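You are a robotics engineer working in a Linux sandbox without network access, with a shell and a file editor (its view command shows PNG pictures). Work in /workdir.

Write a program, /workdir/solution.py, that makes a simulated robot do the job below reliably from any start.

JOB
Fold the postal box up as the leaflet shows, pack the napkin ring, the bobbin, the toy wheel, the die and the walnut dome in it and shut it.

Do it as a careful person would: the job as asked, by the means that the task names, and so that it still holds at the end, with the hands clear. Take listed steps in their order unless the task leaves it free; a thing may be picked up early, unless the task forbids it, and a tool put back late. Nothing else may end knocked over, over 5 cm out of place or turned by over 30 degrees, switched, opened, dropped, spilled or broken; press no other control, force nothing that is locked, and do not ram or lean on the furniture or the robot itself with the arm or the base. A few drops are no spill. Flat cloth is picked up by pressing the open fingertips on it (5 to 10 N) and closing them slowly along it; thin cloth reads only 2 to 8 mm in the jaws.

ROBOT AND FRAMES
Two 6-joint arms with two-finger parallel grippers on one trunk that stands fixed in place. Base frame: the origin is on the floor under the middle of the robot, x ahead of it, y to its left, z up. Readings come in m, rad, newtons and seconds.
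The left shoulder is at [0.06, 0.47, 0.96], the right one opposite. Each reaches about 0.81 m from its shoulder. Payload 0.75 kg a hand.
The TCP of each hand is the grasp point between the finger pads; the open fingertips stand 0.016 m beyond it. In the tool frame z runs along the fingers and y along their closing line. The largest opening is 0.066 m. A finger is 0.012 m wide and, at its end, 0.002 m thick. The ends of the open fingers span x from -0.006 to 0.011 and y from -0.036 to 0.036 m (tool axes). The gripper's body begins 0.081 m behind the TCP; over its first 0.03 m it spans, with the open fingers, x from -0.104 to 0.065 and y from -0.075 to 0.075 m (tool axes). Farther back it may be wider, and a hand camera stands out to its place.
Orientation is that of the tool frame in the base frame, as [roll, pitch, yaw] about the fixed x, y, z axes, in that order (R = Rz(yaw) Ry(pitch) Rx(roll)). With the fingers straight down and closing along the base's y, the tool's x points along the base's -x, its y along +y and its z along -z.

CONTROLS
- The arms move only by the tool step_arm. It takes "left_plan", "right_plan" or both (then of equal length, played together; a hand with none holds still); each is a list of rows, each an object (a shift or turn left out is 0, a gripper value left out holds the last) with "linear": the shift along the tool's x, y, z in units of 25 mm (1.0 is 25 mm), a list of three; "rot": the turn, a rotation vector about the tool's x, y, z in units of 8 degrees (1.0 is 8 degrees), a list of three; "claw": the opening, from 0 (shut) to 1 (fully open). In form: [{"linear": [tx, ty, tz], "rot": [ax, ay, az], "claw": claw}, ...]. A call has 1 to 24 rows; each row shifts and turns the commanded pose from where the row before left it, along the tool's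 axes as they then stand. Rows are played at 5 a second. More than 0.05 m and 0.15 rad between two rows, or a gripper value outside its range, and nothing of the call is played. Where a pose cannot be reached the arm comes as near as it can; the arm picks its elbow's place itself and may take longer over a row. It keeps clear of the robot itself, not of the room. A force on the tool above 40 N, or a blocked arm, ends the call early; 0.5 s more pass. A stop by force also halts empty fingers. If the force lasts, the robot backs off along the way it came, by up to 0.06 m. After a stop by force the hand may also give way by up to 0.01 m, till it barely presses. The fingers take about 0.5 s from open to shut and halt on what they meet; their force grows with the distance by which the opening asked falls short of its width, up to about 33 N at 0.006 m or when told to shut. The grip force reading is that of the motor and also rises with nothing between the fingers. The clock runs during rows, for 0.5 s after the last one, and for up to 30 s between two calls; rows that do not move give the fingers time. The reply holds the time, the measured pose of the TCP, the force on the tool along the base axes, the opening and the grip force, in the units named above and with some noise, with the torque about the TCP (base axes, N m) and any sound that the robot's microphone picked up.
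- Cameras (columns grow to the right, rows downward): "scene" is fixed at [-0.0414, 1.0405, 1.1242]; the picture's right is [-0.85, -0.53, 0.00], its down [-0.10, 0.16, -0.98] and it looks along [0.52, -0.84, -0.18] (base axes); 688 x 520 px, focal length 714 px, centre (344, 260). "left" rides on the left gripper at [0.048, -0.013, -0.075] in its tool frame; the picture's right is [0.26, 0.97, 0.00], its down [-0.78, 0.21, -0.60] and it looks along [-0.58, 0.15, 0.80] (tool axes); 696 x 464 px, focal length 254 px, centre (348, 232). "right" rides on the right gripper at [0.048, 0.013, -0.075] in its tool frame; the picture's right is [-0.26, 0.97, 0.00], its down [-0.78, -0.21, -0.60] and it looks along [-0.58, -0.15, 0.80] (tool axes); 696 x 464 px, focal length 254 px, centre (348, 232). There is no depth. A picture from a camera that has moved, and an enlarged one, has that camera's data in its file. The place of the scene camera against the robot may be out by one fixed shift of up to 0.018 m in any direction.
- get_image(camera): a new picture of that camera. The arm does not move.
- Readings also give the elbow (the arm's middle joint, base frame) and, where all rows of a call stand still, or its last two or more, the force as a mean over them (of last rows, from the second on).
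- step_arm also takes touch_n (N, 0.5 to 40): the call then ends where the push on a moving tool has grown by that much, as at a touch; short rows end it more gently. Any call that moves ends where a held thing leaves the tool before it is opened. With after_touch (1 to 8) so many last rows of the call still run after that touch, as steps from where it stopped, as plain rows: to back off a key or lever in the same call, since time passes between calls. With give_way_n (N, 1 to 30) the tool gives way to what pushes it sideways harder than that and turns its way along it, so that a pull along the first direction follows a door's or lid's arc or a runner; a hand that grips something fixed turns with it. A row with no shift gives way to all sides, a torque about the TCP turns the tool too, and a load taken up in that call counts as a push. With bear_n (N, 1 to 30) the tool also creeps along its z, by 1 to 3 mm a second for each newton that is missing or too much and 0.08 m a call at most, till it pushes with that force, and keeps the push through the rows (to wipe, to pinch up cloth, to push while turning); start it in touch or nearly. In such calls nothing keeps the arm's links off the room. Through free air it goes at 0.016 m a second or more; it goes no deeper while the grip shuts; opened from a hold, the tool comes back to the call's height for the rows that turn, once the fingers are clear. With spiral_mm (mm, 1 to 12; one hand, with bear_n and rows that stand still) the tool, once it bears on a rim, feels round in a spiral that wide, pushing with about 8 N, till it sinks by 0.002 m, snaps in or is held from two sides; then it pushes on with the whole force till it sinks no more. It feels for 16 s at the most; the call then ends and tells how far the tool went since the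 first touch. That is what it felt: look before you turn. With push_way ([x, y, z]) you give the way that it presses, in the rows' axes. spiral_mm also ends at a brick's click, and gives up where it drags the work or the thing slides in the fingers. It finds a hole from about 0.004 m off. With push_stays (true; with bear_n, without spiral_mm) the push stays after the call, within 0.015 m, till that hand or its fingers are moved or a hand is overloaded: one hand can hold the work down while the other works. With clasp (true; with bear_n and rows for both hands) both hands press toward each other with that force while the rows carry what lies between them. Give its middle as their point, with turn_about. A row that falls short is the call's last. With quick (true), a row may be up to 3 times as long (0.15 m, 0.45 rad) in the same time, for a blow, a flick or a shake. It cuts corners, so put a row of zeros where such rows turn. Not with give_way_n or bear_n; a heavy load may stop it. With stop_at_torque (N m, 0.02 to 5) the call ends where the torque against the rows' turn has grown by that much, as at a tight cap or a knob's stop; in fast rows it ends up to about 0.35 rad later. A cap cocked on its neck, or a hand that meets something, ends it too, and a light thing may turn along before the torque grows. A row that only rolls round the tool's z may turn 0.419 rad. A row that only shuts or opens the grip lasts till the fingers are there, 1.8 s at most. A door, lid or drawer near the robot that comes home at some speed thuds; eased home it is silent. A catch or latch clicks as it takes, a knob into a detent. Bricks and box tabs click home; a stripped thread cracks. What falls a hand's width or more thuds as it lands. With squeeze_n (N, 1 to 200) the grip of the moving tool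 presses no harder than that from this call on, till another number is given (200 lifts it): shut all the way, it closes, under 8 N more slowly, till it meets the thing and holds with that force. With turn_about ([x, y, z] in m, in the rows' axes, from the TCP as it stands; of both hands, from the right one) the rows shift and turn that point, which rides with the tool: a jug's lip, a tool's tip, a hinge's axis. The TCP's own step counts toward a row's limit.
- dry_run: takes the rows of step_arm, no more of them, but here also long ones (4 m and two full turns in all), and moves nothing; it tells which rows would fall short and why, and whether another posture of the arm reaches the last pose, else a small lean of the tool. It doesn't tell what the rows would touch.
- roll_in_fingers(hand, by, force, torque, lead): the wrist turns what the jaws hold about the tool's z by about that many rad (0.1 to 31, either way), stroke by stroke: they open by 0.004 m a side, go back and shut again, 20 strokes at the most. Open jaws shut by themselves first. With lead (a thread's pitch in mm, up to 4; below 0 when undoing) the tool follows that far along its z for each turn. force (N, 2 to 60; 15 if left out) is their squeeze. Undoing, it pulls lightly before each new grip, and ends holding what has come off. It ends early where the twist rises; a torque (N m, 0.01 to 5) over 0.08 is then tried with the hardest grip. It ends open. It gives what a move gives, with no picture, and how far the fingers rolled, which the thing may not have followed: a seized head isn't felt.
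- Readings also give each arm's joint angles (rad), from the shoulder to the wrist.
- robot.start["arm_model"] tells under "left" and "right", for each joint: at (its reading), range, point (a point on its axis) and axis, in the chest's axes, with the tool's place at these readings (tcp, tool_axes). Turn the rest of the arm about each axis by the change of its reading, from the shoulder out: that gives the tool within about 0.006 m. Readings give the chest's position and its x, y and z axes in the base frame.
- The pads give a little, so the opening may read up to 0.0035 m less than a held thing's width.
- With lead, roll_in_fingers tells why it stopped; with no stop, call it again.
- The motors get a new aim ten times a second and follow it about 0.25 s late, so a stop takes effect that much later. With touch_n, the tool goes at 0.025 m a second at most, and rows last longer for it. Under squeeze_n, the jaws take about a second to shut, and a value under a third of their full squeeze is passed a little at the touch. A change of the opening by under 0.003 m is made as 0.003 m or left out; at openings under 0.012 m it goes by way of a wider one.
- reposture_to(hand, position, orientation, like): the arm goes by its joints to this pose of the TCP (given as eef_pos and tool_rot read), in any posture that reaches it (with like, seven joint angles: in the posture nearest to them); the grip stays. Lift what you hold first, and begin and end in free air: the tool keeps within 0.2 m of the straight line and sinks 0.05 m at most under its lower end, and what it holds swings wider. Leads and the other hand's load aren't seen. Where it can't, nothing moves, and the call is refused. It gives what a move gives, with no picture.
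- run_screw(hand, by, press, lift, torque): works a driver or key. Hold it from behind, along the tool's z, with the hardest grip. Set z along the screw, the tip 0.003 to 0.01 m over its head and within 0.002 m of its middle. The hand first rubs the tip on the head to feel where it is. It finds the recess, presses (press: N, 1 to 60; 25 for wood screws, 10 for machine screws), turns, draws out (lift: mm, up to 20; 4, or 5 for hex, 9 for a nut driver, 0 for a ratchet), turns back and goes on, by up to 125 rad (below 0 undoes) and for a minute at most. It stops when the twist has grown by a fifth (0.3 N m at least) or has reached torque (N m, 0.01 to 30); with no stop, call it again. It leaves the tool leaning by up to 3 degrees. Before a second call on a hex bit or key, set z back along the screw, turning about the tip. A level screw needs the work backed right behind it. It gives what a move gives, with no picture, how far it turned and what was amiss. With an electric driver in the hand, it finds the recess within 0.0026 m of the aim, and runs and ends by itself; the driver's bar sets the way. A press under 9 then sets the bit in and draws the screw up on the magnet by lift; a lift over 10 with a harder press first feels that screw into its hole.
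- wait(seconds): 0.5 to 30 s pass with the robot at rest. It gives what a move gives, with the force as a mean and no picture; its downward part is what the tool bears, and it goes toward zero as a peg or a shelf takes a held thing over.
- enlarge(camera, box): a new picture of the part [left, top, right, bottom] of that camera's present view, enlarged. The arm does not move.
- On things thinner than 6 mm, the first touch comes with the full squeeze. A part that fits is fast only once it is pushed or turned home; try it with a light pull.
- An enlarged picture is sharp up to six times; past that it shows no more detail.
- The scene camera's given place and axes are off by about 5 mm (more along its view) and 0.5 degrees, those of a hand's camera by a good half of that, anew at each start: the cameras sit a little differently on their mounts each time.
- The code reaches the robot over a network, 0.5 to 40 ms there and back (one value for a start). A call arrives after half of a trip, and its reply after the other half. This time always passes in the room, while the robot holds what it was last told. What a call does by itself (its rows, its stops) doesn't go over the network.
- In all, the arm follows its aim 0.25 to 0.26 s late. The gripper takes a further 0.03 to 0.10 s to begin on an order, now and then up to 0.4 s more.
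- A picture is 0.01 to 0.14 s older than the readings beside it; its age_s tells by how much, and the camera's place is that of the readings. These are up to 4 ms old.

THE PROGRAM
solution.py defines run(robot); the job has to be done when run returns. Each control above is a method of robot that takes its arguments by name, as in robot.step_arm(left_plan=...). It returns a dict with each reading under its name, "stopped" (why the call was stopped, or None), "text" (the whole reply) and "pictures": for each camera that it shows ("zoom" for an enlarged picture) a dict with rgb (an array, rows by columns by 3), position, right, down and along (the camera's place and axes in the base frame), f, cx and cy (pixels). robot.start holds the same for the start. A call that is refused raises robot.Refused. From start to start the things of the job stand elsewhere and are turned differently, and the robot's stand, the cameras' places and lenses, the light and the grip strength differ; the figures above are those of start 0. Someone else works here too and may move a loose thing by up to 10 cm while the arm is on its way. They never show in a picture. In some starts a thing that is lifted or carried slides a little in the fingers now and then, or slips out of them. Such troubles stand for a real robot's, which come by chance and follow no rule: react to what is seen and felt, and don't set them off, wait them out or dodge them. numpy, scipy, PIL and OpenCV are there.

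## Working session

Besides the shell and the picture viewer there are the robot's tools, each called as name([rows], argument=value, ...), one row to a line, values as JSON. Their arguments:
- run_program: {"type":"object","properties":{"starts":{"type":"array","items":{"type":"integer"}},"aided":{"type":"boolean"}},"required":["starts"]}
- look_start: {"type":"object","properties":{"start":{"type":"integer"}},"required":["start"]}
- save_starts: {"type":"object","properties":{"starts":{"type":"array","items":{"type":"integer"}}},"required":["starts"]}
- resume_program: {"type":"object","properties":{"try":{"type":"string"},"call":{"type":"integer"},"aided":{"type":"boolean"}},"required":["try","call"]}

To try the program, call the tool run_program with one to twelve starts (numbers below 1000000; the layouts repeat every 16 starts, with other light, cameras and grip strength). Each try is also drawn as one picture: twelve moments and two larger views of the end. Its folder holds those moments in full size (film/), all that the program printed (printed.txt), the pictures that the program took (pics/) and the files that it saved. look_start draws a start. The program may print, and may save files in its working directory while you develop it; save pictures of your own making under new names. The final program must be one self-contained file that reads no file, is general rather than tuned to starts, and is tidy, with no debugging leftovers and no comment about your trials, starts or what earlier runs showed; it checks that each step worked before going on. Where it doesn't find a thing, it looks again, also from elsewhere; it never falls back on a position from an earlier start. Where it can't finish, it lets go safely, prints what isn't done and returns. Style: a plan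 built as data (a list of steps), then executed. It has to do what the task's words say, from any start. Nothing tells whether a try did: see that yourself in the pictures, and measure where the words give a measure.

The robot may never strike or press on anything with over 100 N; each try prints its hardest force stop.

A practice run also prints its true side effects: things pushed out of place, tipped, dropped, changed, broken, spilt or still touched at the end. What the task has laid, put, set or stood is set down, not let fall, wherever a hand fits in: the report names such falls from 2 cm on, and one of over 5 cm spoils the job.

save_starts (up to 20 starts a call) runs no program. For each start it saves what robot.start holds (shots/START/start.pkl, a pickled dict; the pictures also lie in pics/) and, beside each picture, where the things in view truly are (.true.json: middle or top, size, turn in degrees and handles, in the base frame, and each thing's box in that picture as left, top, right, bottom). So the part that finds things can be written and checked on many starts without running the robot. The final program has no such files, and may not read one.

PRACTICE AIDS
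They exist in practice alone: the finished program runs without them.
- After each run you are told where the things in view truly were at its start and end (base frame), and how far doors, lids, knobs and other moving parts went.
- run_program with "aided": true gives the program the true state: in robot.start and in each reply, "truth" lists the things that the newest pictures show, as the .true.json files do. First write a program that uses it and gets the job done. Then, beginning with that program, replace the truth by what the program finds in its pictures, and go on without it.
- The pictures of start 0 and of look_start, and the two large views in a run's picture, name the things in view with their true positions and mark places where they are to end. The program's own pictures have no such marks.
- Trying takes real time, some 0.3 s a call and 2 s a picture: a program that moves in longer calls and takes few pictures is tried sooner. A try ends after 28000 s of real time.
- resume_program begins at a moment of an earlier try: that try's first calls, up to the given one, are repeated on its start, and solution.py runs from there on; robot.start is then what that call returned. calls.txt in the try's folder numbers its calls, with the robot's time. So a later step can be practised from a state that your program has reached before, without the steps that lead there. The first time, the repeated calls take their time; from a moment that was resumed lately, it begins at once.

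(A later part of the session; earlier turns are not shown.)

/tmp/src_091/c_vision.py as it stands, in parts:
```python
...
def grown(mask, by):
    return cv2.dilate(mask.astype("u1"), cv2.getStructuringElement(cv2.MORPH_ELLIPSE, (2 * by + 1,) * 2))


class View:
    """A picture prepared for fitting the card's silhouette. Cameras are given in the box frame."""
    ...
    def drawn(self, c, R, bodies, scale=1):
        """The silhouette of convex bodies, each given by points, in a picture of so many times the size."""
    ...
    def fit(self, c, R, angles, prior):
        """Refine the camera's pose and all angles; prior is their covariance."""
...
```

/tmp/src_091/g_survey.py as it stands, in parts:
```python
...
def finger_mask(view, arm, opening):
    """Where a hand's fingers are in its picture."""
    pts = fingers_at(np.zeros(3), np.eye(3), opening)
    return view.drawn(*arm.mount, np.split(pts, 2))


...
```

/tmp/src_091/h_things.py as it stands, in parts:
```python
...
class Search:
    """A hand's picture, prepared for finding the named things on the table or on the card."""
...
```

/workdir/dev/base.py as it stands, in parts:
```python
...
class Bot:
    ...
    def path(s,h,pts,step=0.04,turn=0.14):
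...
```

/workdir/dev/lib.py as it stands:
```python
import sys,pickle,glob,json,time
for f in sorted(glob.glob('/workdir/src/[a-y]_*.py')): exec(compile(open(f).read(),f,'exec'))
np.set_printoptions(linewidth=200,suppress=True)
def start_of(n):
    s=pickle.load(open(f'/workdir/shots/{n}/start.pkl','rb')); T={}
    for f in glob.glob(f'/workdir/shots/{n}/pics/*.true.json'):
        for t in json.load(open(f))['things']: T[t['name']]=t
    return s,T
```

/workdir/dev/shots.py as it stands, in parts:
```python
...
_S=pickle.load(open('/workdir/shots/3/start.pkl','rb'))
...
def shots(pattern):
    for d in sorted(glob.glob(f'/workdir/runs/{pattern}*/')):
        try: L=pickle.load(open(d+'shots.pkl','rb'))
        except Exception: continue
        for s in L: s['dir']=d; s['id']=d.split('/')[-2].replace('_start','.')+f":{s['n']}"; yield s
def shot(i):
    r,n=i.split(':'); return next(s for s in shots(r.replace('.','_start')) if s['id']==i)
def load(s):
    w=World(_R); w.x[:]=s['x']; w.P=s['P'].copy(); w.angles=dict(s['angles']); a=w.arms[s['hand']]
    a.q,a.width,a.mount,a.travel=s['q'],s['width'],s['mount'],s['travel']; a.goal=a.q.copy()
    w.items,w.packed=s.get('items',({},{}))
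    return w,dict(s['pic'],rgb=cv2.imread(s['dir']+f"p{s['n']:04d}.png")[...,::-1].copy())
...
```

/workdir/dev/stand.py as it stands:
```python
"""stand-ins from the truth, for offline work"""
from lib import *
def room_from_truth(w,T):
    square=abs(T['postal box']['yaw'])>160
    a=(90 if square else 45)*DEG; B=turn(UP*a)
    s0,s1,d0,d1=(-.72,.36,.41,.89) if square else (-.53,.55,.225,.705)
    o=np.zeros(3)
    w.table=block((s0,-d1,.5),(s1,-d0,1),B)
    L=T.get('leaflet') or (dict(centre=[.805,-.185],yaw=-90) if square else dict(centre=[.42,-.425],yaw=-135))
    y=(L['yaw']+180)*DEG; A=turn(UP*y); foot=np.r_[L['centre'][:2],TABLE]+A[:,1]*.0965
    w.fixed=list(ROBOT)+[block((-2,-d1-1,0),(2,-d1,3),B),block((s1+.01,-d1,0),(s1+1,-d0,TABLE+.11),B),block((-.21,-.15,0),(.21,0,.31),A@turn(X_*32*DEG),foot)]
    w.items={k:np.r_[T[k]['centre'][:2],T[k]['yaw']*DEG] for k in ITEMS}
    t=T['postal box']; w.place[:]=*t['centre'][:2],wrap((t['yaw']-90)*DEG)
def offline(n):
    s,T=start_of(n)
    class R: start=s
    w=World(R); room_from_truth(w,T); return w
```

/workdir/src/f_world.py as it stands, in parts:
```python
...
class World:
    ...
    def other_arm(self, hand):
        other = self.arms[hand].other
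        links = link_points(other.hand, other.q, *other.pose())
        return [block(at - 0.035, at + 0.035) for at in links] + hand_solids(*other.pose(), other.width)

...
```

```bash
cd /workdir; cat dev/rig.py; cat > /tmp/t1.py <<'E'
import sys; sys.path.insert(0,'/workdir/dev')
from shots import *
s=shot('097.2:845'); w,pic=load(s)
print(s.keys()); print(s['hand'], w.items, w.packed)
print({k:(np.round(v.get('middle',v.get('top',0)),3)) for k,v in s['truth'].items() if 'now' not in v})
E
python /tmp/t1.py
```

```text
from lib import *
import lib, traceback
from stand import room_from_truth
class Counted:
    """counts the robot's calls so that a try can be resumed at a mark"""
    def __init__(s,robot,n=0): s.r=robot; s.n=n; s.start=robot.start; s.Refused=robot.Refused; s.truth={}; s.clock=0
    def __getattr__(s,k):
        if k.startswith('_'): raise AttributeError(k)
        def call(**o):
            s.n+=1; r=getattr(s.r,k)(**o); s.clock=r.get('clock',s.clock)
            if r.get('pictures'): s.truth={t['name']:t for t in r.get('truth',[])}; TRUE.update(s.truth)
            for l in r['text'].split('\n'):
                if re.search('(?i)sound|microphone|click|thud|crack',l): print('   SOUND',s.n,l[:100])
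            if k=='step_arm' and 'w' in OPT:
                h='left' if 'left_plan' in o else 'right'; a=OPT['w'].arms[h]
                LOG.append(dict(n=s.n,h=h,aim=inverse(h,*a.command),goal=a.goal.copy(),sense=a.sense.copy(),bias=a.bias.copy(),trim=a.trim.copy(),boost=a.boost,rows=len(o[h+'_plan']),r={k:v for k,v in r.items() if k.startswith(h) or k in('stopped','clock')},by=sys._getframe(3).f_code.co_name))
            for key in r:
                if 'out of reach' in key: print('   CLIP',s.n,r[key][:100])
            if r.get('stopped'): print('   STOP',s.n,r['stopped'][:120])
            return r
        return call
LOG=[]; LAST={}; SHOTS=[]; TRUE={}; OPT=dict(level=1,sync=True,scene=False)
def tell(w):
    d={k[11:]:round(t['now']) for k,t in w.robot.truth.items() if 'now' in t}
    for k,t in w.robot.truth.items():
        if k=='postal box': d['box']=(*t['centre'][:2],(t['yaw']-90)%360,t['tilt'])
        if k in ITEMS: d[k]=(*t['centre'],t['tilt'])
    def differs(a,b): return a!=b if np.isscalar(a) or np.isscalar(b) else (np.abs(np.subtract(a,b))>([.0025,.0025,1.5 if a[2]>1 else .002,1.5])).any()
    ch={k:v for k,v in d.items() if differs(LAST.get(k,0),v)}; LAST.update(ch)
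    if ch: print('   T',w.robot.n,str(ch).replace("'",''))
_picture=World.picture
def picture(w,hand):
    pic=_picture(w,hand); n=w.robot.n
    cv2.imwrite(f'p{n:04d}.png',pic['rgb'][...,::-1])
    if hand=='scene': tell(w); return pic
    a=w.arms[hand]
    SHOTS.append(dict(n=n,hand=hand,pic={k:v for k,v in pic.items() if k!='rgb'},cam=w.camera(hand),x=w.x.copy(),P=w.P.copy(),angles=dict(w.angles),q=a.q.copy(),width=a.width,mount=a.mount,travel=a.travel,truth=dict(TRUE),shown=list(w.robot.truth),tag=sys._getframe(1).f_code.co_name,step=OPT.get('step'),items=pickle.loads(pickle.dumps((w.items,w.packed)))))
    tell(w); return pic
World.picture=picture
def true_angles(w): return {**w.angles,**{k[11:]:t['now']*DEG for k,t in TRUE.items() if 'now' in t and k[11:] in PANELS}}
def true_place(): t=TRUE['postal box']; return np.r_[t['centre'][:2],wrap((t['yaw']-90)*DEG)]
def scene_shot(w):
    pic=OPT['scenepic']; c,R=stated_camera(pic); t,B=box_frame(w.place)
    px,d=project(pic,c,R,t+B@(-.04,0,.06)); h=pic['f']*.17/d
    box=[int(max(0,px[0]-h*1.3)),int(max(0,px[1]-h)),int(min(688,px[0]+h*1.3)),int(min(520,px[1]+h))]
    z=w.robot.enlarge(camera='scene',box=box)['pictures']['zoom']; cv2.imwrite(f's{w.robot.n:04d}.png',z['rgb'][...,::-1]); tell(w)
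def note(w,arm,tag,level=1):
    if w is None: print('     ',tag,arm.force.round()); return
    t=[(w.point_in_box(arm.tip(f))/MM).round(1) for f in (1,-1)]; g=arm.pose(arm.goal); p=arm.pose()
    B=box_frame(w.place)[1]
    print(f'  {w.robot.n} {tag}: {arm.hand[0]} tips {t[0]} {t[1]} lag {((g[0]-p[0])@B/MM).round(1)} F {(arm.force@B).round()} w {arm.width/MM:.1f}/{arm.opening/MM:.1f} sq {arm.squeeze:.0f}'.replace('  ',' ').replace('  ',' '))
    if level>1 and OPT['level']>1:
        if OPT['scene']: scene_shot(w)
        else: w.picture(arm.hand)
def report(w,route):
    B=w.table[1]; f=lambda pl:f'{(pl[:2]@B[:2,:2]*[1,-1]).round(3)} {pl[2]/DEG:.0f}'
    pl,ways,ch,_,c=route[0]; way=chosen(ways,ch)
    print(f'  route from {f(w.place)} ->',f(pl) if (pl!=w.place).any() else 'here',way.hand,f'cost {way.cost:.2f} score {1.3-c**(1/3):.2f}',{k:v for k,v in way.__dict__.items() if k in('most','flip','tilt','grip','top','figures')},(way.jaws.flip,way.jaws.lean) if hasattr(way,'jaws') else '')
def seen(w,hand,fit,free):
    if SHOTS: SHOTS[-1]['free']=list(free)
    if fit is None: print(f'  {w.robot.n} look: no fit'); return
    ta=true_angles(w); x=w.x+fit['gain']@fit['x'][:6]; e=x[36:]-true_place() if TRUE else np.zeros(3)
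    print(f"  {w.robot.n} look {hand[0]} n {fit['count']} good {fit['good']:.2f}{'' if fit['sound'] else ' UNSOUND'} dx {(fit['x'][:3]/MM).round(1)} err {(e[:2]/MM).round(1)} {wrap(e[2])/DEG:.1f}",{k:(round(fit['angles'][k]/DEG),round(ta[k]/DEG) if 'postal box '+k in w.robot.truth else None) for k in free} or '')
def measure(w,hand,free,doubt):
    view=View(w.picture(hand)); print(f'  doubt {doubt:.1f}',end=''); return w.match(hand,view,free)
def note_room(found,angle,before,behind,ends,score,at,heading): print(f'  room angle {angle/DEG:.1f} before {before:.3f} behind {behind:.3f} ends {np.round(ends,2)} leaflet {score:.2f} {at.round(3)} {heading/DEG:.0f}')
def item_error(w,name,at): return ((at[:2]-TRUE[name]['centre'][:2]-(w.place-true_place())[:2])/MM).round(1) if name in TRUE else ''
def note_items(w,fits): print('  items',' '.join(f'{k[:3]} {c:.1f} {s:.2f} {item_error(w,k,at)}' for k,(c,s,at) in fits.items()))
def note_spot(w,name,score,at,costs):
    if SHOTS: SHOTS[-1]['name']=name
    print(f'  {w.robot.n} spot {name} {score:.2f} moved {((at-w.items[name])[:2]/MM).round(1)} err {item_error(w,name,at)}',{k[:3]:round(float(v),1) for k,v in costs.items()})
_stock=take_stock
def counted_stock(w,step):
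    OPT['fails']=OPT.get('fails',0)+1
    if OPT['fails']>OPT.get('maxfails',2): raise SystemExit
    _stock(w,step)
lib.take_stock=counted_stock; lib.note_room=note_room; lib.note_items=note_items; lib.note_spot=note_spot
lib.note=note; lib.report=report; lib.seen=seen; lib.measure=measure
def state(w,k):
    d={k:v for k,v in w.__dict__.items() if k not in('robot','arms')}
    return pickle.dumps((d,{h:{k:v for k,v in a.__dict__.items() if k not in('robot','errors','view','other')} for h,a in w.arms.items()},LAST,TRUE,k))
def mark(w,k,extra=''):
    open(f'mark{w.robot.n}.pkl','wb').write(state(w,k)); print('MARK',w.robot.n,f'{w.robot.clock:.0f}s {time.time()-OPT["t0"]:.0f}s  [{k}]',extra); done()
def begin(robot,run=None,call=0,**opt):
    sys.stdout=open('out.txt','w',buffering=1); OPT.update(opt,t0=time.time())
    w=World(Counted(robot,call)); k=0; OPT['w']=w
    if run:
        d,arms,last,true,k=pickle.load(open(glob.glob(f'/workdir/runs/{run}*/mark{call}.pkl')[0],'rb'))
        w.x[:]=d.pop('x'); w.__dict__.update(d); LAST.update(last); TRUE.update(true)
        for h,a in w.arms.items(): a.__dict__.update(arms[h])
        pics=pickle.load(open(glob.glob(f'/workdir/runs/{run}*/pics.pkl')[0],'rb'))
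    else: pics=robot.start['pictures']; TRUE.update({t['name']:t for t in robot.start.get('truth',[])})
    pickle.dump(pics,open('pics.pkl','wb')); OPT['scenepic']=pics['scene']
    for h,a in w.arms.items(): a.view=View(pics[h]); a.view.hidden=grown(finger_mask(a.view,a,OPEN),12)
    return w,k
def truth_survey(w):
    pics=w.robot.start['pictures']
    for h,a in w.arms.items(): a.mount,g=fit_mount(pics[h],h,a.width); print(h,g)
    room_from_truth(w,TRUE); w.disturbed(.005,.02); w.rest('left'); w.inspect('right'); w.rest('right'); w.inspect('left')
def go(w,k0,k1=99,levels={},plan=None):
    plan=plan or make_plan(); P=Planner(w)
    try:
        for k in range(k0,min(k1,len(plan))):
            OPT['step']=k; OPT['level']=levels.get(k,1); mark(w,k,plan[k].what); carry_out(w,P,plan[k:])
        mark(w,k+1,'end')
    except (Exception,SystemExit): traceback.print_exc(file=sys.stdout,limit=-3,chain=False)
    finally: done()
def whole(robot,k1=99,levels={},**opt):
    w,k=begin(robot,**opt)
    try: survey(w)
    except Exception: traceback.print_exc(file=sys.stdout); return done()
    go(w,0,k1,levels)
    for h in HANDS:
        with suppress(Failed): w.rest(h)
def done(): pickle.dump(SHOTS,open('shots.pkl','wb')); pickle.dump(LOG,open('log.pkl','wb'))
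dict_keys(['n', 'hand', 'pic', 'cam', 'x', 'P', 'angles', 'q', 'width', 'mount', 'travel', 'truth', 'shown', 'tag', 'step', 'items', 'name', 'dir', 'id'])
right {'walnut dome': array([ 0.599, -0.104,  0.   ]), 'toy wheel': array([ 0.6295, -0.1735,  0.    ]), 'die': array([ 0.597     , -0.035     ,  0.78539816])} {'napkin ring': array([ 0.42405367, -0.1234667 ,  0.26179939]), 'bobbin': array([ 0.41621654, -0.07643564,  0.78539816])}
{'postal box': np.int64(0), 'napkin ring': np.int64(0), 'postal box inside': array([ 0.409, -0.071,  0.743]), 'bobbin': np.int64(0), 'toy wheel': np.int64(0), 'die': np.int64(0), 'walnut dome': np.int64(0), 'leaflet': np.int64(0), 'brass corner pin': np.int64(0), 'drilled pin block': np.int64(0), 'walnut bay lid': np.int64(0), 'pine bay lid': np.int64(0)}
```

View /workdir/runs/097_start2/p0845.png

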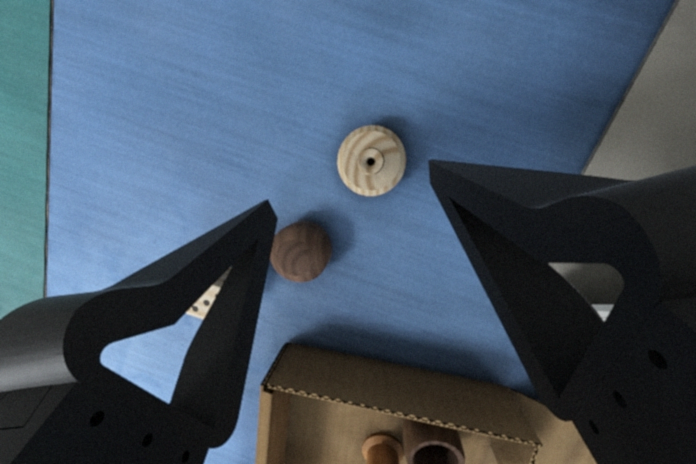

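```bash
cd /workdir; cat >> dev/shots.py <<'E'
def full(i):
    """a shot's world with the room from the last mark before it"""
    s=shot(i); w,pic=load(s)
    marks=sorted((int(os.path.basename(f)[4:-4]),f) for f in glob.glob(s['dir']+'mark*.pkl'))
    f=([f for n,f in marks if n<=s['n']] or [marks[0][1]])[-1]
    d,arms,*_=pickle.load(open(f,'rb')); w.table,w.fixed=d['table'],d['fixed']
    o=w.arms[s['hand']].other; o.__dict__.update(arms[o.hand])
    for h,a in w.arms.items(): a.view=View(_S['pictures'][h]); a.view.hidden=grown(finger_mask(a.view,a,OPEN),12)
    return s,w,pic
E
head -20 dev/lib.py; cat > /tmp/t1.py <<'E'
import sys; sys.path.insert(0,'/workdir/dev')
import os
from shots import *
import shots; shots.os=os
s,w,pic=full('097.2:845')
v=View(pic); S=Search(w,'right',v,['toy wheel'])
print(S.fit('toy wheel',w.items['toy wheel']))
cv2.imwrite('/tmp/e.png',(128+127*S.evidence).astype('u1'))
corners=np.array(list(product((-1, 1), repeat=3)))
for k,(c,R,half,_) in enumerate(w.fixed+w.other_arm('right')):
    m=v.drawn(*S.camera,[np.maximum(c + corners * half @ R.T, (-9, -9, TABLE))]); print(k,c.round(2),half.round(2),m.mean().round(2))
E
python /tmp/t1.py; sed -n 1,110p src/c_vision.py
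```

```text
import sys,pickle,glob,json,time
for f in sorted(glob.glob('/workdir/src/[a-y]_*.py')): exec(compile(open(f).read(),f,'exec'))
np.set_printoptions(linewidth=200,suppress=True)
def start_of(n):
    s=pickle.load(open(f'/workdir/shots/{n}/start.pkl','rb')); T={}
    for f in glob.glob(f'/workdir/shots/{n}/pics/*.true.json'):
        for t in json.load(open(f))['things']: T[t['name']]=t
    return s,T
(np.float64(0.0), array([ 0.6743, -0.1735,  0.    ]))
0 [-0.06  0.    0.81] [0.24 0.61 0.03] 0.0
1 [0.06 0.47 0.88] [0.09 0.09 0.05] 0.0
2 [ 0.06 -0.47  0.88] [0.09 0.09 0.05] 0.0
3 [ 0.88 -0.81  1.59] [2.   0.5  1.15] 0.85
4 [-0.43 -1.04  0.3 ] [0.5  0.25 0.56] 0.0
5 [1.08 0.43 0.3 ] [0.5  0.25 0.56] 0.05
6 [ 0.46 -0.46  0.83] [0.21 0.08 0.16] 0.13
7 [-0.03  0.47  1.25] [0.04 0.04 0.03] 0.0
8 [0.02 0.47 1.26] [0.04 0.03 0.03] 0.0
9 [0.07 0.47 1.27] [0.04 0.04 0.03] 0.0
10 [0.12 0.47 1.28] [0.04 0.03 0.03] 0.0
11 [0.17 0.47 1.29] [0.04 0.03 0.03] 0.0
12 [0.22 0.47 1.29] [0.03 0.04 0.03] 0.0
13 [0.27 0.47 1.3 ] [0.03 0.03 0.03] 0.0
14 [-0.01  0.47  1.19] [0.04 0.03 0.03] 0.0
15 [0.01 0.47 1.14] [0.04 0.03 0.03] 0.0
16 [0.27 0.47 1.19] [0.02 0.08 0.02] 0.0
17 [0.23 0.47 1.19] [0.02 0.02 0.02] 0.0
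18 [0.32 0.47 1.2 ] [0.03 0.04 0.02] 0.0
19 [0.37 0.47 1.22] [0.02 0.03 0.02] 0.0
20 [0.27 0.47 1.26] [0.04 0.04 0.05] 0.0
21 [0.28 0.47 1.14] [0.02 0.05 0.03] 0.0
22 [0.27 0.47 1.1 ] [0.01 0.04 0.02] 0.0


# ---------------------------------------------------------------- pictures

def nominal_mount(hand):
    """Place and axes (right, down, along) of a hand camera in its tool frame."""
    s = 1 if hand == "right" else -1
    along = unit([-0.5772, -0.1528 * s, 0.8022])
    right = unit([-0.256 * s, 0.9667, 0])
    right = unit(right - along * (right @ along))
    return np.array([48.2, 12.7 * s, -75.0]) * MM, np.column_stack([right, cross(along, right), along])


def stated_camera(pic):
    U, _, V = np.linalg.svd(np.column_stack([pic["right"], pic["down"], pic["along"]]))
    return np.array(pic["position"], float), U @ V


def project(pic, c, R, pts):
    """Pixels and depths of points seen from a camera at c with axes R."""
    Y = (pts - c) @ R
    centre = np.array([pic["cx"], pic["cy"]]) - 0.5
    return centre + pic["f"] * Y[..., :2] / np.maximum(Y[..., 2:], 1e-4), Y[..., 2]


def profiles(image, px, normals, offsets):
    """Image values along short lines across an edge."""
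    total = 0
    for side in (-1, 0, 1):
        start = px + side * normals[:, ::-1] * [1, -1]
        mx, my = [(start[:, j, None] + normals[:, j, None] * offsets).astype("f4") for j in (0, 1)]
        total = total + cv2.remap(image, mx, my, cv2.INTER_CUBIC, borderMode=cv2.BORDER_REPLICATE)
    return total / 3


def image_normals(px, ahead, outside):
    t = ahead - px
    n = (t / np.linalg.norm(t, axis=1)[:, None])[:, ::-1] * [1, -1]
    return n * np.sign(((outside - px) * n).sum(1))[:, None]


def finger_outline(opening):
    """Points on the fingers' silhouette (tool frame), points just ahead of them, and points inside."""
    rows = []
    for s in (1, -1):
        a, a2, b, b2, c = (np.array([x, s * (opening / MM / 2 + y), z]) * MM for x, y, z in (
            (7.6, 2.77, 16), (15.13, 18.76, -21.1), (-2.08, 0.2, 16), (-20.83, 5.36, -36.1), (7.6, 0.2, 16)))
        for p, q, ts in ((a, a2, np.linspace(0.1, 1, 10)), (b, b2, np.linspace(0.1, 1, 10)),
                         (c, b, np.linspace(0.3, 0.7, 4))):
            rows += [(p + (q - p) * t, p + (q - p) * (t + 0.01), (a2 + b2 + b + c) / 4) for t in ts]
    return np.array(rows).transpose(1, 0, 2)


def fit_mount(pic, hand, opening):
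    """Where the hand camera really sits, from the fingers in its picture; with the share that fitted."""
    c0, R0 = nominal_mount(hand)
    pts, ahead, within = finger_outline(opening)
    grey = pic["rgb"].astype("f4").mean(2)

    def pixels(d, p):
        return project(pic, c0 + d[:3] * MM, R0 @ turn(d[3:] * 1e-3), p)[0]

    d = np.zeros(6)
    for reach in (18, 12, 6, 4, 3):
        px = pixels(d, pts)
        n = -image_normals(px, pixels(d, ahead), pixels(d, within))
        offsets = np.arange(-reach - 1, reach + 1.1, 0.25)
        values = profiles(grey, px, n, offsets)
        rise = (values[:, 8:] - values[:, :-8]) * (values[:, :-8] < 75)
        found = rise.max(1) > 20
        edge = px + n * offsets[4:-4][rise.argmax(1)][:, None]
        fit = least_squares(lambda x: np.r_[((pixels(x, pts) - edge) * n).sum(1) * found, x * 0.1], d,
                            loss="soft_l1" if reach > 6 else "cauchy", f_scale=2 if reach > 6 else 0.5)
        d = fit.x
    return (c0 + d[:3] * MM, R0 @ turn(d[3:] * 1e-3)), np.mean(found & (np.abs(fit.fun[:-6]) < 0.5))


def ramp(x, low, high):
    return np.clip((x - low) / (high - low), 0, 1)


def warmth_of(rgb):
    """Red against blue with the camera's cast taken out: the card is near 0.45, grey 0 and the table -0.45."""
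    warmth = np.log((rgb[..., 0] + 4) / (rgb[..., 2] + 4))
    counts = np.histogram(warmth[rgb.mean(2) > 50], 170, (-0.85, 0.85))[0]
    counts = np.convolve(counts, np.hanning(17), "same") + 100
    return warmth - np.float32(np.argmax(counts[15:60] * counts[105:150]) * 0.01 - 0.245)


def opened(mask, size):
    return cv2.morphologyEx(mask.astype("u1"), cv2.MORPH_OPEN, np.ones((size, size), "u1"))


def grown(mask, by):
    return cv2.dilate(mask.astype("u1"), cv2.getStructuringElement(cv2.MORPH_ELLIPSE, (2 * by + 1,) * 2))


class View:
    """A picture prepared for fitting the card's silhouette. Cameras are given in the box frame."""

    def __init__(self, pic):
        self.pic, self.size = pic, np.array(pic["rgb"].shape[1::-1])
        rgb = cv2.GaussianBlur(pic["rgb"].astype("f4"), (0, 0), 1)
        self.warmth, self.light = warmth_of(rgb), rgb.mean(2)
        noise = 6 / np.maximum(self.light, 6)
        warm = ramp(self.warmth - noise, 0.1, 0.22)
        cold = np.maximum(ramp(-self.warmth - noise, 0.04, 0.16), ramp(self.light, 110, 135) * (1 - warm))
        self.hidden, self.evidence = 0, warm - cold             # 1 for card and wood, -1 for ground, 0 for the robot
        self.hide(grown(opened(warm + cold < 0.4, 5), 3))
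```

```bash
cd /workdir; sed -i '1a import os' dev/shots.py; sed -n 110,238p src/c_vision.py; cat src/g_survey.py
```

```text
    def hide(self, mask):
        self.hidden = np.maximum(self.hidden, mask).astype("f4")
        self.evidence = self.evidence * (1 - self.hidden)
        self.small = cv2.resize(self.evidence, self.size // 2, interpolation=cv2.INTER_AREA)

    def drawn(self, c, R, bodies, scale=1):
        """The silhouette of convex bodies, each given by points, in a picture of so many times the size."""
        mask = np.zeros((self.size[::-1] * scale).astype(int), "u1")
        for pts in bodies:
            depth = (pts - c) @ R[:, 2] - 0.015
            if depth.min() < 0:
                i, j = np.nonzero((depth > 0)[:, None] & (depth < 0))
                pts = np.vstack([pts[depth > 0], pts[i] + (pts[j] - pts[i]) * (depth[i] / (depth[i] - depth[j]))[:, None]])
            if len(pts):
                px = np.clip((project(self.pic, c, R, pts)[0] + 0.5) * scale - 0.5, -2e4, 2e4)
                cv2.fillConvexPoly(mask, cv2.convexHull(np.round(px * 16).astype("i4")), 1, shift=4)
        return mask

    def mask(self, c, R, angles, scale, panels=range(len(NAMES))):
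        """The card's silhouette."""
        frames = list(panel_frames(angles).values())
        return self.drawn(c, R, [PANELS[NAMES[k]]["slab"] @ frames[k][0].T + frames[k][1] for k in panels], scale)

    def rim(self, c, R, angles, i):
        """Edge points on the face that lies outermost in the picture, with their outward normals there."""
        pts, out, face = edge_points(angles, i)
        across = np.cross(np.cross(face, out), pts - c)
        across *= np.sign((across * out).sum(1) + 1e-12)[:, None]
        return pts, face * np.sign((across * face).sum(1))[:, None] * HALF, across

    def outline(self, c, R, angles, clear=1.0, every=1, scale=2):
        """The silhouette's points in sight, free of card for so many pixels: indices, offsets and normals."""
        pts, side, across = self.rim(c, R, angles, slice(None, None, every))
        i = np.tile(np.arange(len(EDGE_AT))[::every], 2)
        pts, side, across = np.r_[pts, pts], np.r_[side, -side], np.r_[across, -across]
        px, depth = project(self.pic, c, R, pts + side)
        n = (across @ R)[:, :2]
        n /= np.linalg.norm(n, axis=1)[:, None] + 1e-12
        k = np.flatnonzero((depth > 0.02) & (px > 4).all(1) & (px < self.size - 5).all(1))
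        k, mask = k[self.hidden[px[k, 1].astype(int), px[k, 0].astype(int)] == 0], self.mask(c, R, angles, scale)
        clear = np.maximum(clear, 5.5 * MM * self.pic["f"] / np.maximum(depth, 0.02))
        for share in (0, 0.35, 0.7, 1):
            at = px[k] + n[k] * np.maximum(clear[k] * share, 1.6 / scale)[:, None]
            x, y = np.clip((at + 0.5) * scale, 0, self.size * scale - 1).astype(int).T
            k = k[mask[y, x] == 0]
        return i[k], side[k], n[k]

    def slopes(self, c, R, angles, free, i, side, n):
        """Silhouette points, their pixels, and how these move outwards with the camera's pose and the free angles."""
        pts, frames = edge_points(angles, i)[0] + side, panel_frames(angles)
        px, depth = project(self.pic, c, R, pts)
        slope = np.c_[n, -(n * ((pts - c) @ R)[:, :2]).sum(1) / depth] * (self.pic["f"] / depth)[:, None] @ R.T
        twist = np.cross(pts, slope)
        columns = [-slope, -np.cross(pts - c, slope)]
        for name in free:
            (E, t), panel = frames[name], PANELS[name]
            at, axis = E @ panel["at"] + t, E @ panel["axis"]
            columns.append(((twist @ axis - slope @ cross(axis, at)) * np.isin(EDGE_PANEL[i], CARRIED[name]))[:, None])
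        return pts, px, np.hstack(columns)

    def doubt(self, c, R, angles, free, screens):
        """How uncertain a picture from there would leave the free angles and the box's place, in degrees and mm."""
        pts, _, J = self.slopes(c, R, angles, free, *self.outline(c, R, angles, 5, 3, 0.5))
        sights = c + (pts - c)[:, None] * np.linspace(0.3, 0.95, 8)[:, None]
        J = J[distance(sights, screens).min(1) > 0.004] * 0.3 * np.r_[[MM] * 3, [DEG] * (3 + len(free))]
        cov = np.linalg.inv(J.T @ J + np.diag(np.r_[8, 8, 2, 0.4, 0.4, 3, [10] * len(free)] ** -2.0))
        lever = np.c_[np.eye(3), skew(c) * DEG / MM]
        return np.sqrt(np.trace(cov[6:, 6:])) + 0.5 * np.sqrt(np.trace(lever @ cov[:6, :6] @ lever.T))

    def cover(self, c, R, angles):
        """How many pixels of the silhouette look like card, and how many like ground."""
        under = self.small[self.mask(c, R, angles, 0.5) > 0]
        return 4 * under[under > 0].sum(), -4 * under[under < 0].sum()

    def scan(self, c, R, angles, names):
        """The angles of these panels at which the card covers most of what looks like card."""
        moving = sorted({k for name in names for k in CARRIED[name]})
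        still = self.mask(c, R, angles, 0.5, [k for k in range(len(NAMES)) if k not in moving])
        gain, believed = self.small * (1 - still), np.array([angles[name] for name in names])

        def score(values):
            mask = self.mask(c, R, {**angles, **dict(zip(names, values))}, 0.5, moving)
            return cv2.mean(gain, mask)[0] * cv2.countNonZero(mask) - 0.8 * np.abs(values - believed).sum() / DEG

        def span(name, step):
            return np.arange(-28 if "ear" in name else 0, 99 if name.endswith(("t wall", "k wall", "lid")) else 127, step) * DEG

        best = max([believed, *np.array(list(product(*(span(name, 5 * len(names) - 1) for name in names))))], key=score)
        for k, name in enumerate(names * (len(names) > 1)):
            best = max([best, *(np.r_[best[:k], a, best[k + 1:]] for a in span(name, 4))], key=score)
        return {**angles, **dict(zip(names, best))}

    def steps(self, px, n, reach):
        """Where, along each normal, the card ends, and how clearly."""
        offsets = np.arange(-reach - 2, reach + 2.1, 0.5)
        values = profiles(self.warmth, px, n, offsets)
        offsets, row = offsets[3:-3], np.arange(len(px))
        drop = (values[:, :-6] - values[:, 6:]) * (values[:, :-6] > 0.1) * (profiles(self.hidden, px, n, offsets) < 0.5)
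        j = (np.minimum(drop, 0.3) * np.exp(-0.5 * (offsets / reach) ** 2)).argmax(1)
        for _ in range(8):
            on, back = (drop[row, np.clip(j + d, 0, len(offsets) - 1)] > drop[row, j] for d in (1, -1))
            j = j + on - (back & ~on)
        near = np.clip(j[:, None] + np.arange(-3, 4), 0, len(offsets) - 1)
        weight = np.maximum(drop[row[:, None], near] - 0.6 * drop[row, j][:, None], 1e-9)
        return (offsets[near] * weight).sum(1) / weight.sum(1), ramp(drop[row, j], 0.1, 0.25)

    def fit(self, c, R, angles, prior):
        """Refine the camera's pose and all angles; prior is their covariance."""
        angles, x, info = dict(angles), np.zeros(len(prior)), np.linalg.inv(prior)
        for reach in (40, 24, 14, 8, 5, 3, 3):
            i, side, n = self.outline(c, R, angles, reach / 3)
            if len(i) < 8:
                return None
            px = self.slopes(c, R, angles, (), i, side, n)[1]
            offsets, trust = self.steps(px, n, reach)
            edge = px + n * offsets[:, None]
            for k in range(4):
                pts, px, J = self.slopes(c, R, angles, NAMES[1:], i, side, n)
                miss, blur = ((edge - px) * n).sum(1), 0.7 + 0.6 * MM * self.pic["f"] / ((pts - c) @ R[:, 2])
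                weight = trust / (1 + (miss / np.maximum(reach / (1 + k), blur)) ** 2) ** 2 / (blur + reach / 4) ** 2
                normal = J.T @ (J * weight[:, None]) + info
                d = np.linalg.solve(normal, J.T @ (weight * miss) - info @ x)
                x, c, R = x + d, c + d[:3], turn(d[3:6]) @ R
                angles = {name: angles[name] + change for name, change in zip(NAMES[1:], d[6:])}
        good = (np.abs(miss) < 1.3 * blur) & (trust > 0.3)
        card, ground = self.cover(c, R, angles)
        return dict(c=c, R=R, angles=angles, x=x, cov=np.linalg.inv(normal), good=good.mean(), count=len(good),
                    cover=card - ground, sound=good.mean() > 0.8 and ground < 0.06 * card + 200)


# ---------------------------------------------------------------- finding the box and the table

CELL = 4 * MM
SHAPE = 100                                                     # half the side of a shape's mask, cells
GRID = np.stack([*np.meshgrid(np.arange(-0.1, 1.1, CELL), np.arange(-0.9, 0.9, CELL), indexing="ij")], -1)
GRID = np.dstack([GRID, np.full(GRID.shape[:2], TABLE)])


def on_table(view, c, R, image):
    """An image as it lies on the table's plane, and which cells of it the picture shows."""
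    px, depth = project(view.pic, c, R, GRID)
    mx, my = px.astype("f4").transpose(2, 0, 1)
    hidden = cv2.remap(view.hidden, mx, my, cv2.INTER_NEAREST, borderValue=1)
    mx[depth < 0.02] = -9
    return cv2.remap(image, mx, my, cv2.INTER_LINEAR), (hidden == 0) & (depth > 0.02)


def best_spot(evidence, shapes, allowed):
    """The best (score, cell, key) at which a shape covers evidence and has none round it. Shapes are masks by key."""
    rows, columns = (np.flatnonzero(allowed.any(k)) for k in (1, 0))
    window, best = np.s_[rows[0]:rows[-1] + 1, columns[0]:columns[-1] + 1], (-1, None, None)
    padded = cv2.copyMakeBorder(evidence.astype("f4"), *[SHAPE] * 4, cv2.BORDER_CONSTANT)
    padded = padded[rows[0]:rows[-1] + 1 + 2 * SHAPE, columns[0]:columns[-1] + 1 + 2 * SHAPE]
    for key, mask in shapes:
        ring = grown(mask, 5) - mask
        pattern = (mask / max(mask.sum(), 1) - ring / max(ring.sum(), 1)).astype("f4") / 2
        score = np.where(allowed[window], cv2.matchTemplate(padded, pattern, cv2.TM_CCORR), -1)
        if score.max() > best[0]:
            best = score.max(), GRID[window].reshape(-1, 3)[score.argmax(), :2], key
    return best


def shape(polygons):
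    mask = np.zeros((2 * SHAPE + 1,) * 2, "u1")
    for pts in polygons:
        cv2.fillPoly(mask, [np.round((pts[:, 1::-1] / CELL + SHAPE) * 8).astype("i4")], 1, shift=3)
    return mask


def search_box(view, c, R, angles, near, span, swing):
    """The box's place, within a span and a swing of another, that fits a picture best; with a score up to 1."""
    def shadow(heading):
        t, B = box_frame([*near[:2], heading])
        pts = [(PANELS[name]["poly"] @ E[:, :2].T + at) @ B.T + t for name, (E, at) in frames.items()]
        return heading, shape(c - t + (p - c) * ((c[2] - TABLE) / np.maximum(c[2] - p[:, 2:], 0.02)) for p in pts)

    frames, step = panel_frames(angles), 3 if swing < 90 else 6
    headings = near[2] + np.arange(-swing, swing + 1, step) * DEG
    allowed = np.linalg.norm(GRID[..., :2] - near[:2], axis=2) <= span
    score, at, heading = best_spot(on_table(view, c, R, view.evidence)[0], map(shadow, headings), allowed)
    return score, np.r_[at, heading]


def finger_mask(view, arm, opening):
    """Where a hand's fingers are in its picture."""
    pts = fingers_at(np.zeros(3), np.eye(3), opening)
    return view.drawn(*arm.mount, np.split(pts, 2))


def overlook(world, hand, pts, worth, reach, lowest=0.0):
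    """Go where a hand's camera shows the most of these points of the table. Gives the view and how well each shows."""
    arm, best = world.arms[hand], (0, None, None)
    screens = ROBOT + world.obstacles(hand)[len(world.fixed):]
    near = world.vantages(hand, worth @ pts / worth.sum(), reach, (0, 15, 30, 45), lowest)
    for pose, far in near[::len(near) // 150 + 1]:
        c, R = world.camera(hand, pose)
        px, depth = project(arm.view.pic, c, R, pts)
        x, y = np.clip(px, 0, arm.view.size - 1).astype(int).T
        shows = (px > 15).all(1) & (px < arm.view.size - 15).all(1) & (depth > 0) & (arm.view.hidden[y, x] == 0)
        shows &= distance(c + (pts - c)[:, None] * np.linspace(0.5, 0.93, 6)[:, None], screens).min(1) > 0
        shows = shows * ramp((c[2] - TABLE) / np.linalg.norm(pts - c, axis=1), 0.45, 0.9)
        best = max(best, (shows @ worth / worth.sum() / (1 + 0.08 * far), pose, shows), key=lambda option: option[0])
    if best[1] is None:
        return None, 0 * worth
    world.travel(hand, best[1])
    return View(world.picture(hand)), best[2]


def first_looks(world):
    """Find the blank and look the table over from high above, since nothing else is known yet."""
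    for hand, arm in world.arms.items():
        pic = world.robot.start["pictures"][hand]
        arm.mount, arm.view = fit_mount(pic, hand, arm.width)[0], View(pic)
        arm.view.hidden = grown(finger_mask(arm.view, arm, OPEN), 12)
        arm.swing([arm.q - [0, 0.25, 0, 0, 0, 0], arm.joints_for(*rest_pose(hand)[:2])])
    world.place[:] = 0.4, 0, 0
    world.search_scene()
    t, B = box_frame(world.place)
    away = np.sign(B[0, 1])                                     # the side of the blank that is far from the robot
    world.fixed = ROBOT + [block((-1, away * 0.2, 0), (1, away, 1), B, t), block((-1, -1, 0), (1, 1, 0.01), B, t)]
    pts = np.array([(u, v * away, 0) for u in np.arange(-0.3, 0.6, 0.05) for v in np.arange(-0.2, 0.35, 0.05)])
    blank, views = (np.abs(pts[:, 1]) < 0.13) & (pts[:, 0] < 0.2), []
    near, far = sorted(HANDS, key=lambda hand: np.linalg.norm(shoulder(hand) - t))
    worth = 1 + 2.0 * blank + 2.0 * (np.hypot(pts[:, 0] - 0.2, pts[:, 1] - 0.2 * away) < 0.11)
    for hand in (near, near, far, near, far):
        if len(views) < 3:
            world.rest(world.arms[hand].other.hand)
            view, shows = overlook(world, hand, placed(pts, *box_frame(world.place)), worth + 0.7 * blank, 0.44, 1.05)
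            if view and world.match(hand, view):
                views.append((hand, world.arms[hand].q, view))
            worth = worth * (1 - 0.9 * shows)
    if not views:
        raise Failed("the blank can't be made out")
    return views


def table_map(world, views):
    """For each cell of the table's plane: 1 if a view shows the table's blue, -1 if not; and the blue's slope."""
    t, B = box_frame(world.place)
    blank = shape((PANELS[name]["poly"] @ E[:, :2].T + at) @ B.T for name, (E, at) in panel_frames(world.angles).items())
    blank = cv2.warpAffine(blank, np.c_[np.eye(2), (t - GRID[0, 0])[1::-1] / CELL - SHAPE], GRID.shape[1::-1])
    found, slope = np.full(blank.shape, np.nan), np.zeros(GRID.shape)
    for hand, q, view in views:
        rgb = np.log(cv2.GaussianBlur(view.pic["rgb"].astype("f4"), (0, 0), 1.5) + 4)
        blue, shown = on_table(view, *world.camera(hand, world.arms[hand].pose(q)), rgb @ np.float32([-1, -1, 2]))
        beside = blue[shown & (grown(blank, 7) > grown(blank, 2))]
        if len(beside):
            blue = np.clip(blue - np.percentile(beside, 65), -0.35, 0)
            found = np.fmax(found, np.where(shown, 2 * ramp(blue, -0.22, -0.08) - 1, np.nan))
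            slope[..., :2] += np.dstack(np.gradient(blue)) * (grown(~shown | blank, 2) == 0)[..., None]
    return np.where(grown(blank, 2), 0, np.nan_to_num(found)), slope


def edge_towards(pts, slope, way, least, most):
    """How clearly, and how far out in a direction, the blue ends along a straight line."""
    drop = np.histogram(pts @ way, np.arange(least, most, CELL), weights=-slope @ way)[0]
    drop = np.convolve(drop, np.hanning(7), "same")
    return drop.max(), least + (drop.argmax() + 0.5) * CELL


def find_room(world, views):
    """The table's edges, the wall behind it, what stands beyond its ends, and the leaflet."""
    (found, slope), (t, B) = table_map(world, views), box_frame(world.place)
    close = slope.any(2) & (np.abs((GRID - t) @ B) < (0.75, 0.55, 1)).all(2)
    pts, slope, away = (GRID - t)[close], slope[close], np.sign(B[0, 1])

    def edges(angle):
        along, across = level(angle), level(angle + np.pi / 2) * away
        return np.array([edge_towards(pts, slope, *line) for line in (
            (-across, 0.06, 0.35), (across, 0.24, 0.5), (along, 0.25, 0.75), (-along, 0.3, 0.75))]).T

    angle = max(world.place[2] + np.arange(-25, 25.1, 0.5) * DEG, key=lambda a: edges(a)[0].sum())
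    (clear, (before, behind, *ends)), depth = edges(angle), 0.48
    behind = behind if clear[1] > 10 and abs(before + behind - depth) < 0.05 else depth - before
    ends = [sign * (end if sure > 10 else 0.6) for sign, end, sure in zip((-1, 1), ends[::-1], clear[:1:-1])]
    B, low, high = turn(UP * angle), -away * before, away * behind
    world.table = block((ends[0], low, -0.2), (ends[1], high, 0.3), B, t)
    world.fixed = ROBOT + [block((-2, high, -0.3), (2, high + away, 2), B, t)]
    world.fixed += [block((end + sign * 0.01, low, -1), (end + sign, high, 0.11), B, t) for end, sign in zip(ends, (-1, 1))]
    foot = np.array([(-0.21, 0, 0), (0.21, 0, 0), (0.21, 0.06, 0), (-0.21, 0.06, 0)])
    headings = angle + (away < 0) * np.pi + np.arange(-12, 13) * DEG
    depth = (GRID - t) @ B[:, 1] * away
    score, at, heading = best_spot(-found, [(a, shape([foot @ turn(UP * a).T])) for a in headings],
                                   (depth > 0.1) & (depth < behind - 0.05) & (np.abs((GRID - t) @ B[:, 0]) < 0.3))
    world.fixed.append(block((-0.21, -0.15, 0), (0.21, 0, 0.31), turn(UP * (heading + np.pi)) @ turn(X_ * 32 * DEG), np.r_[at, TABLE]))
    note_room(found, angle, before, behind, ends, score, at, heading)
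```

```bash
cd /workdir; sed -i 's/-2e4, 2e4)/-2e5, 2e5)/' src/c_vision.py; python /tmp/t1.py | head -8
```

```text
(np.float64(0.9160896980788378), array([ 0.6287, -0.1727,  0.    ]))
0 [-0.06  0.    0.81] [0.24 0.61 0.03] 0.0
1 [0.06 0.47 0.88] [0.09 0.09 0.05] 0.0
2 [ 0.06 -0.47  0.88] [0.09 0.09 0.05] 0.0
3 [ 0.88 -0.81  1.59] [2.   0.5  1.15] 0.0
4 [-0.43 -1.04  0.3 ] [0.5  0.25 0.56] 0.0
5 [1.08 0.43 0.3 ] [0.5  0.25 0.56] 0.05
6 [ 0.46 -0.46  0.83] [0.21 0.08 0.16] 0.13
```

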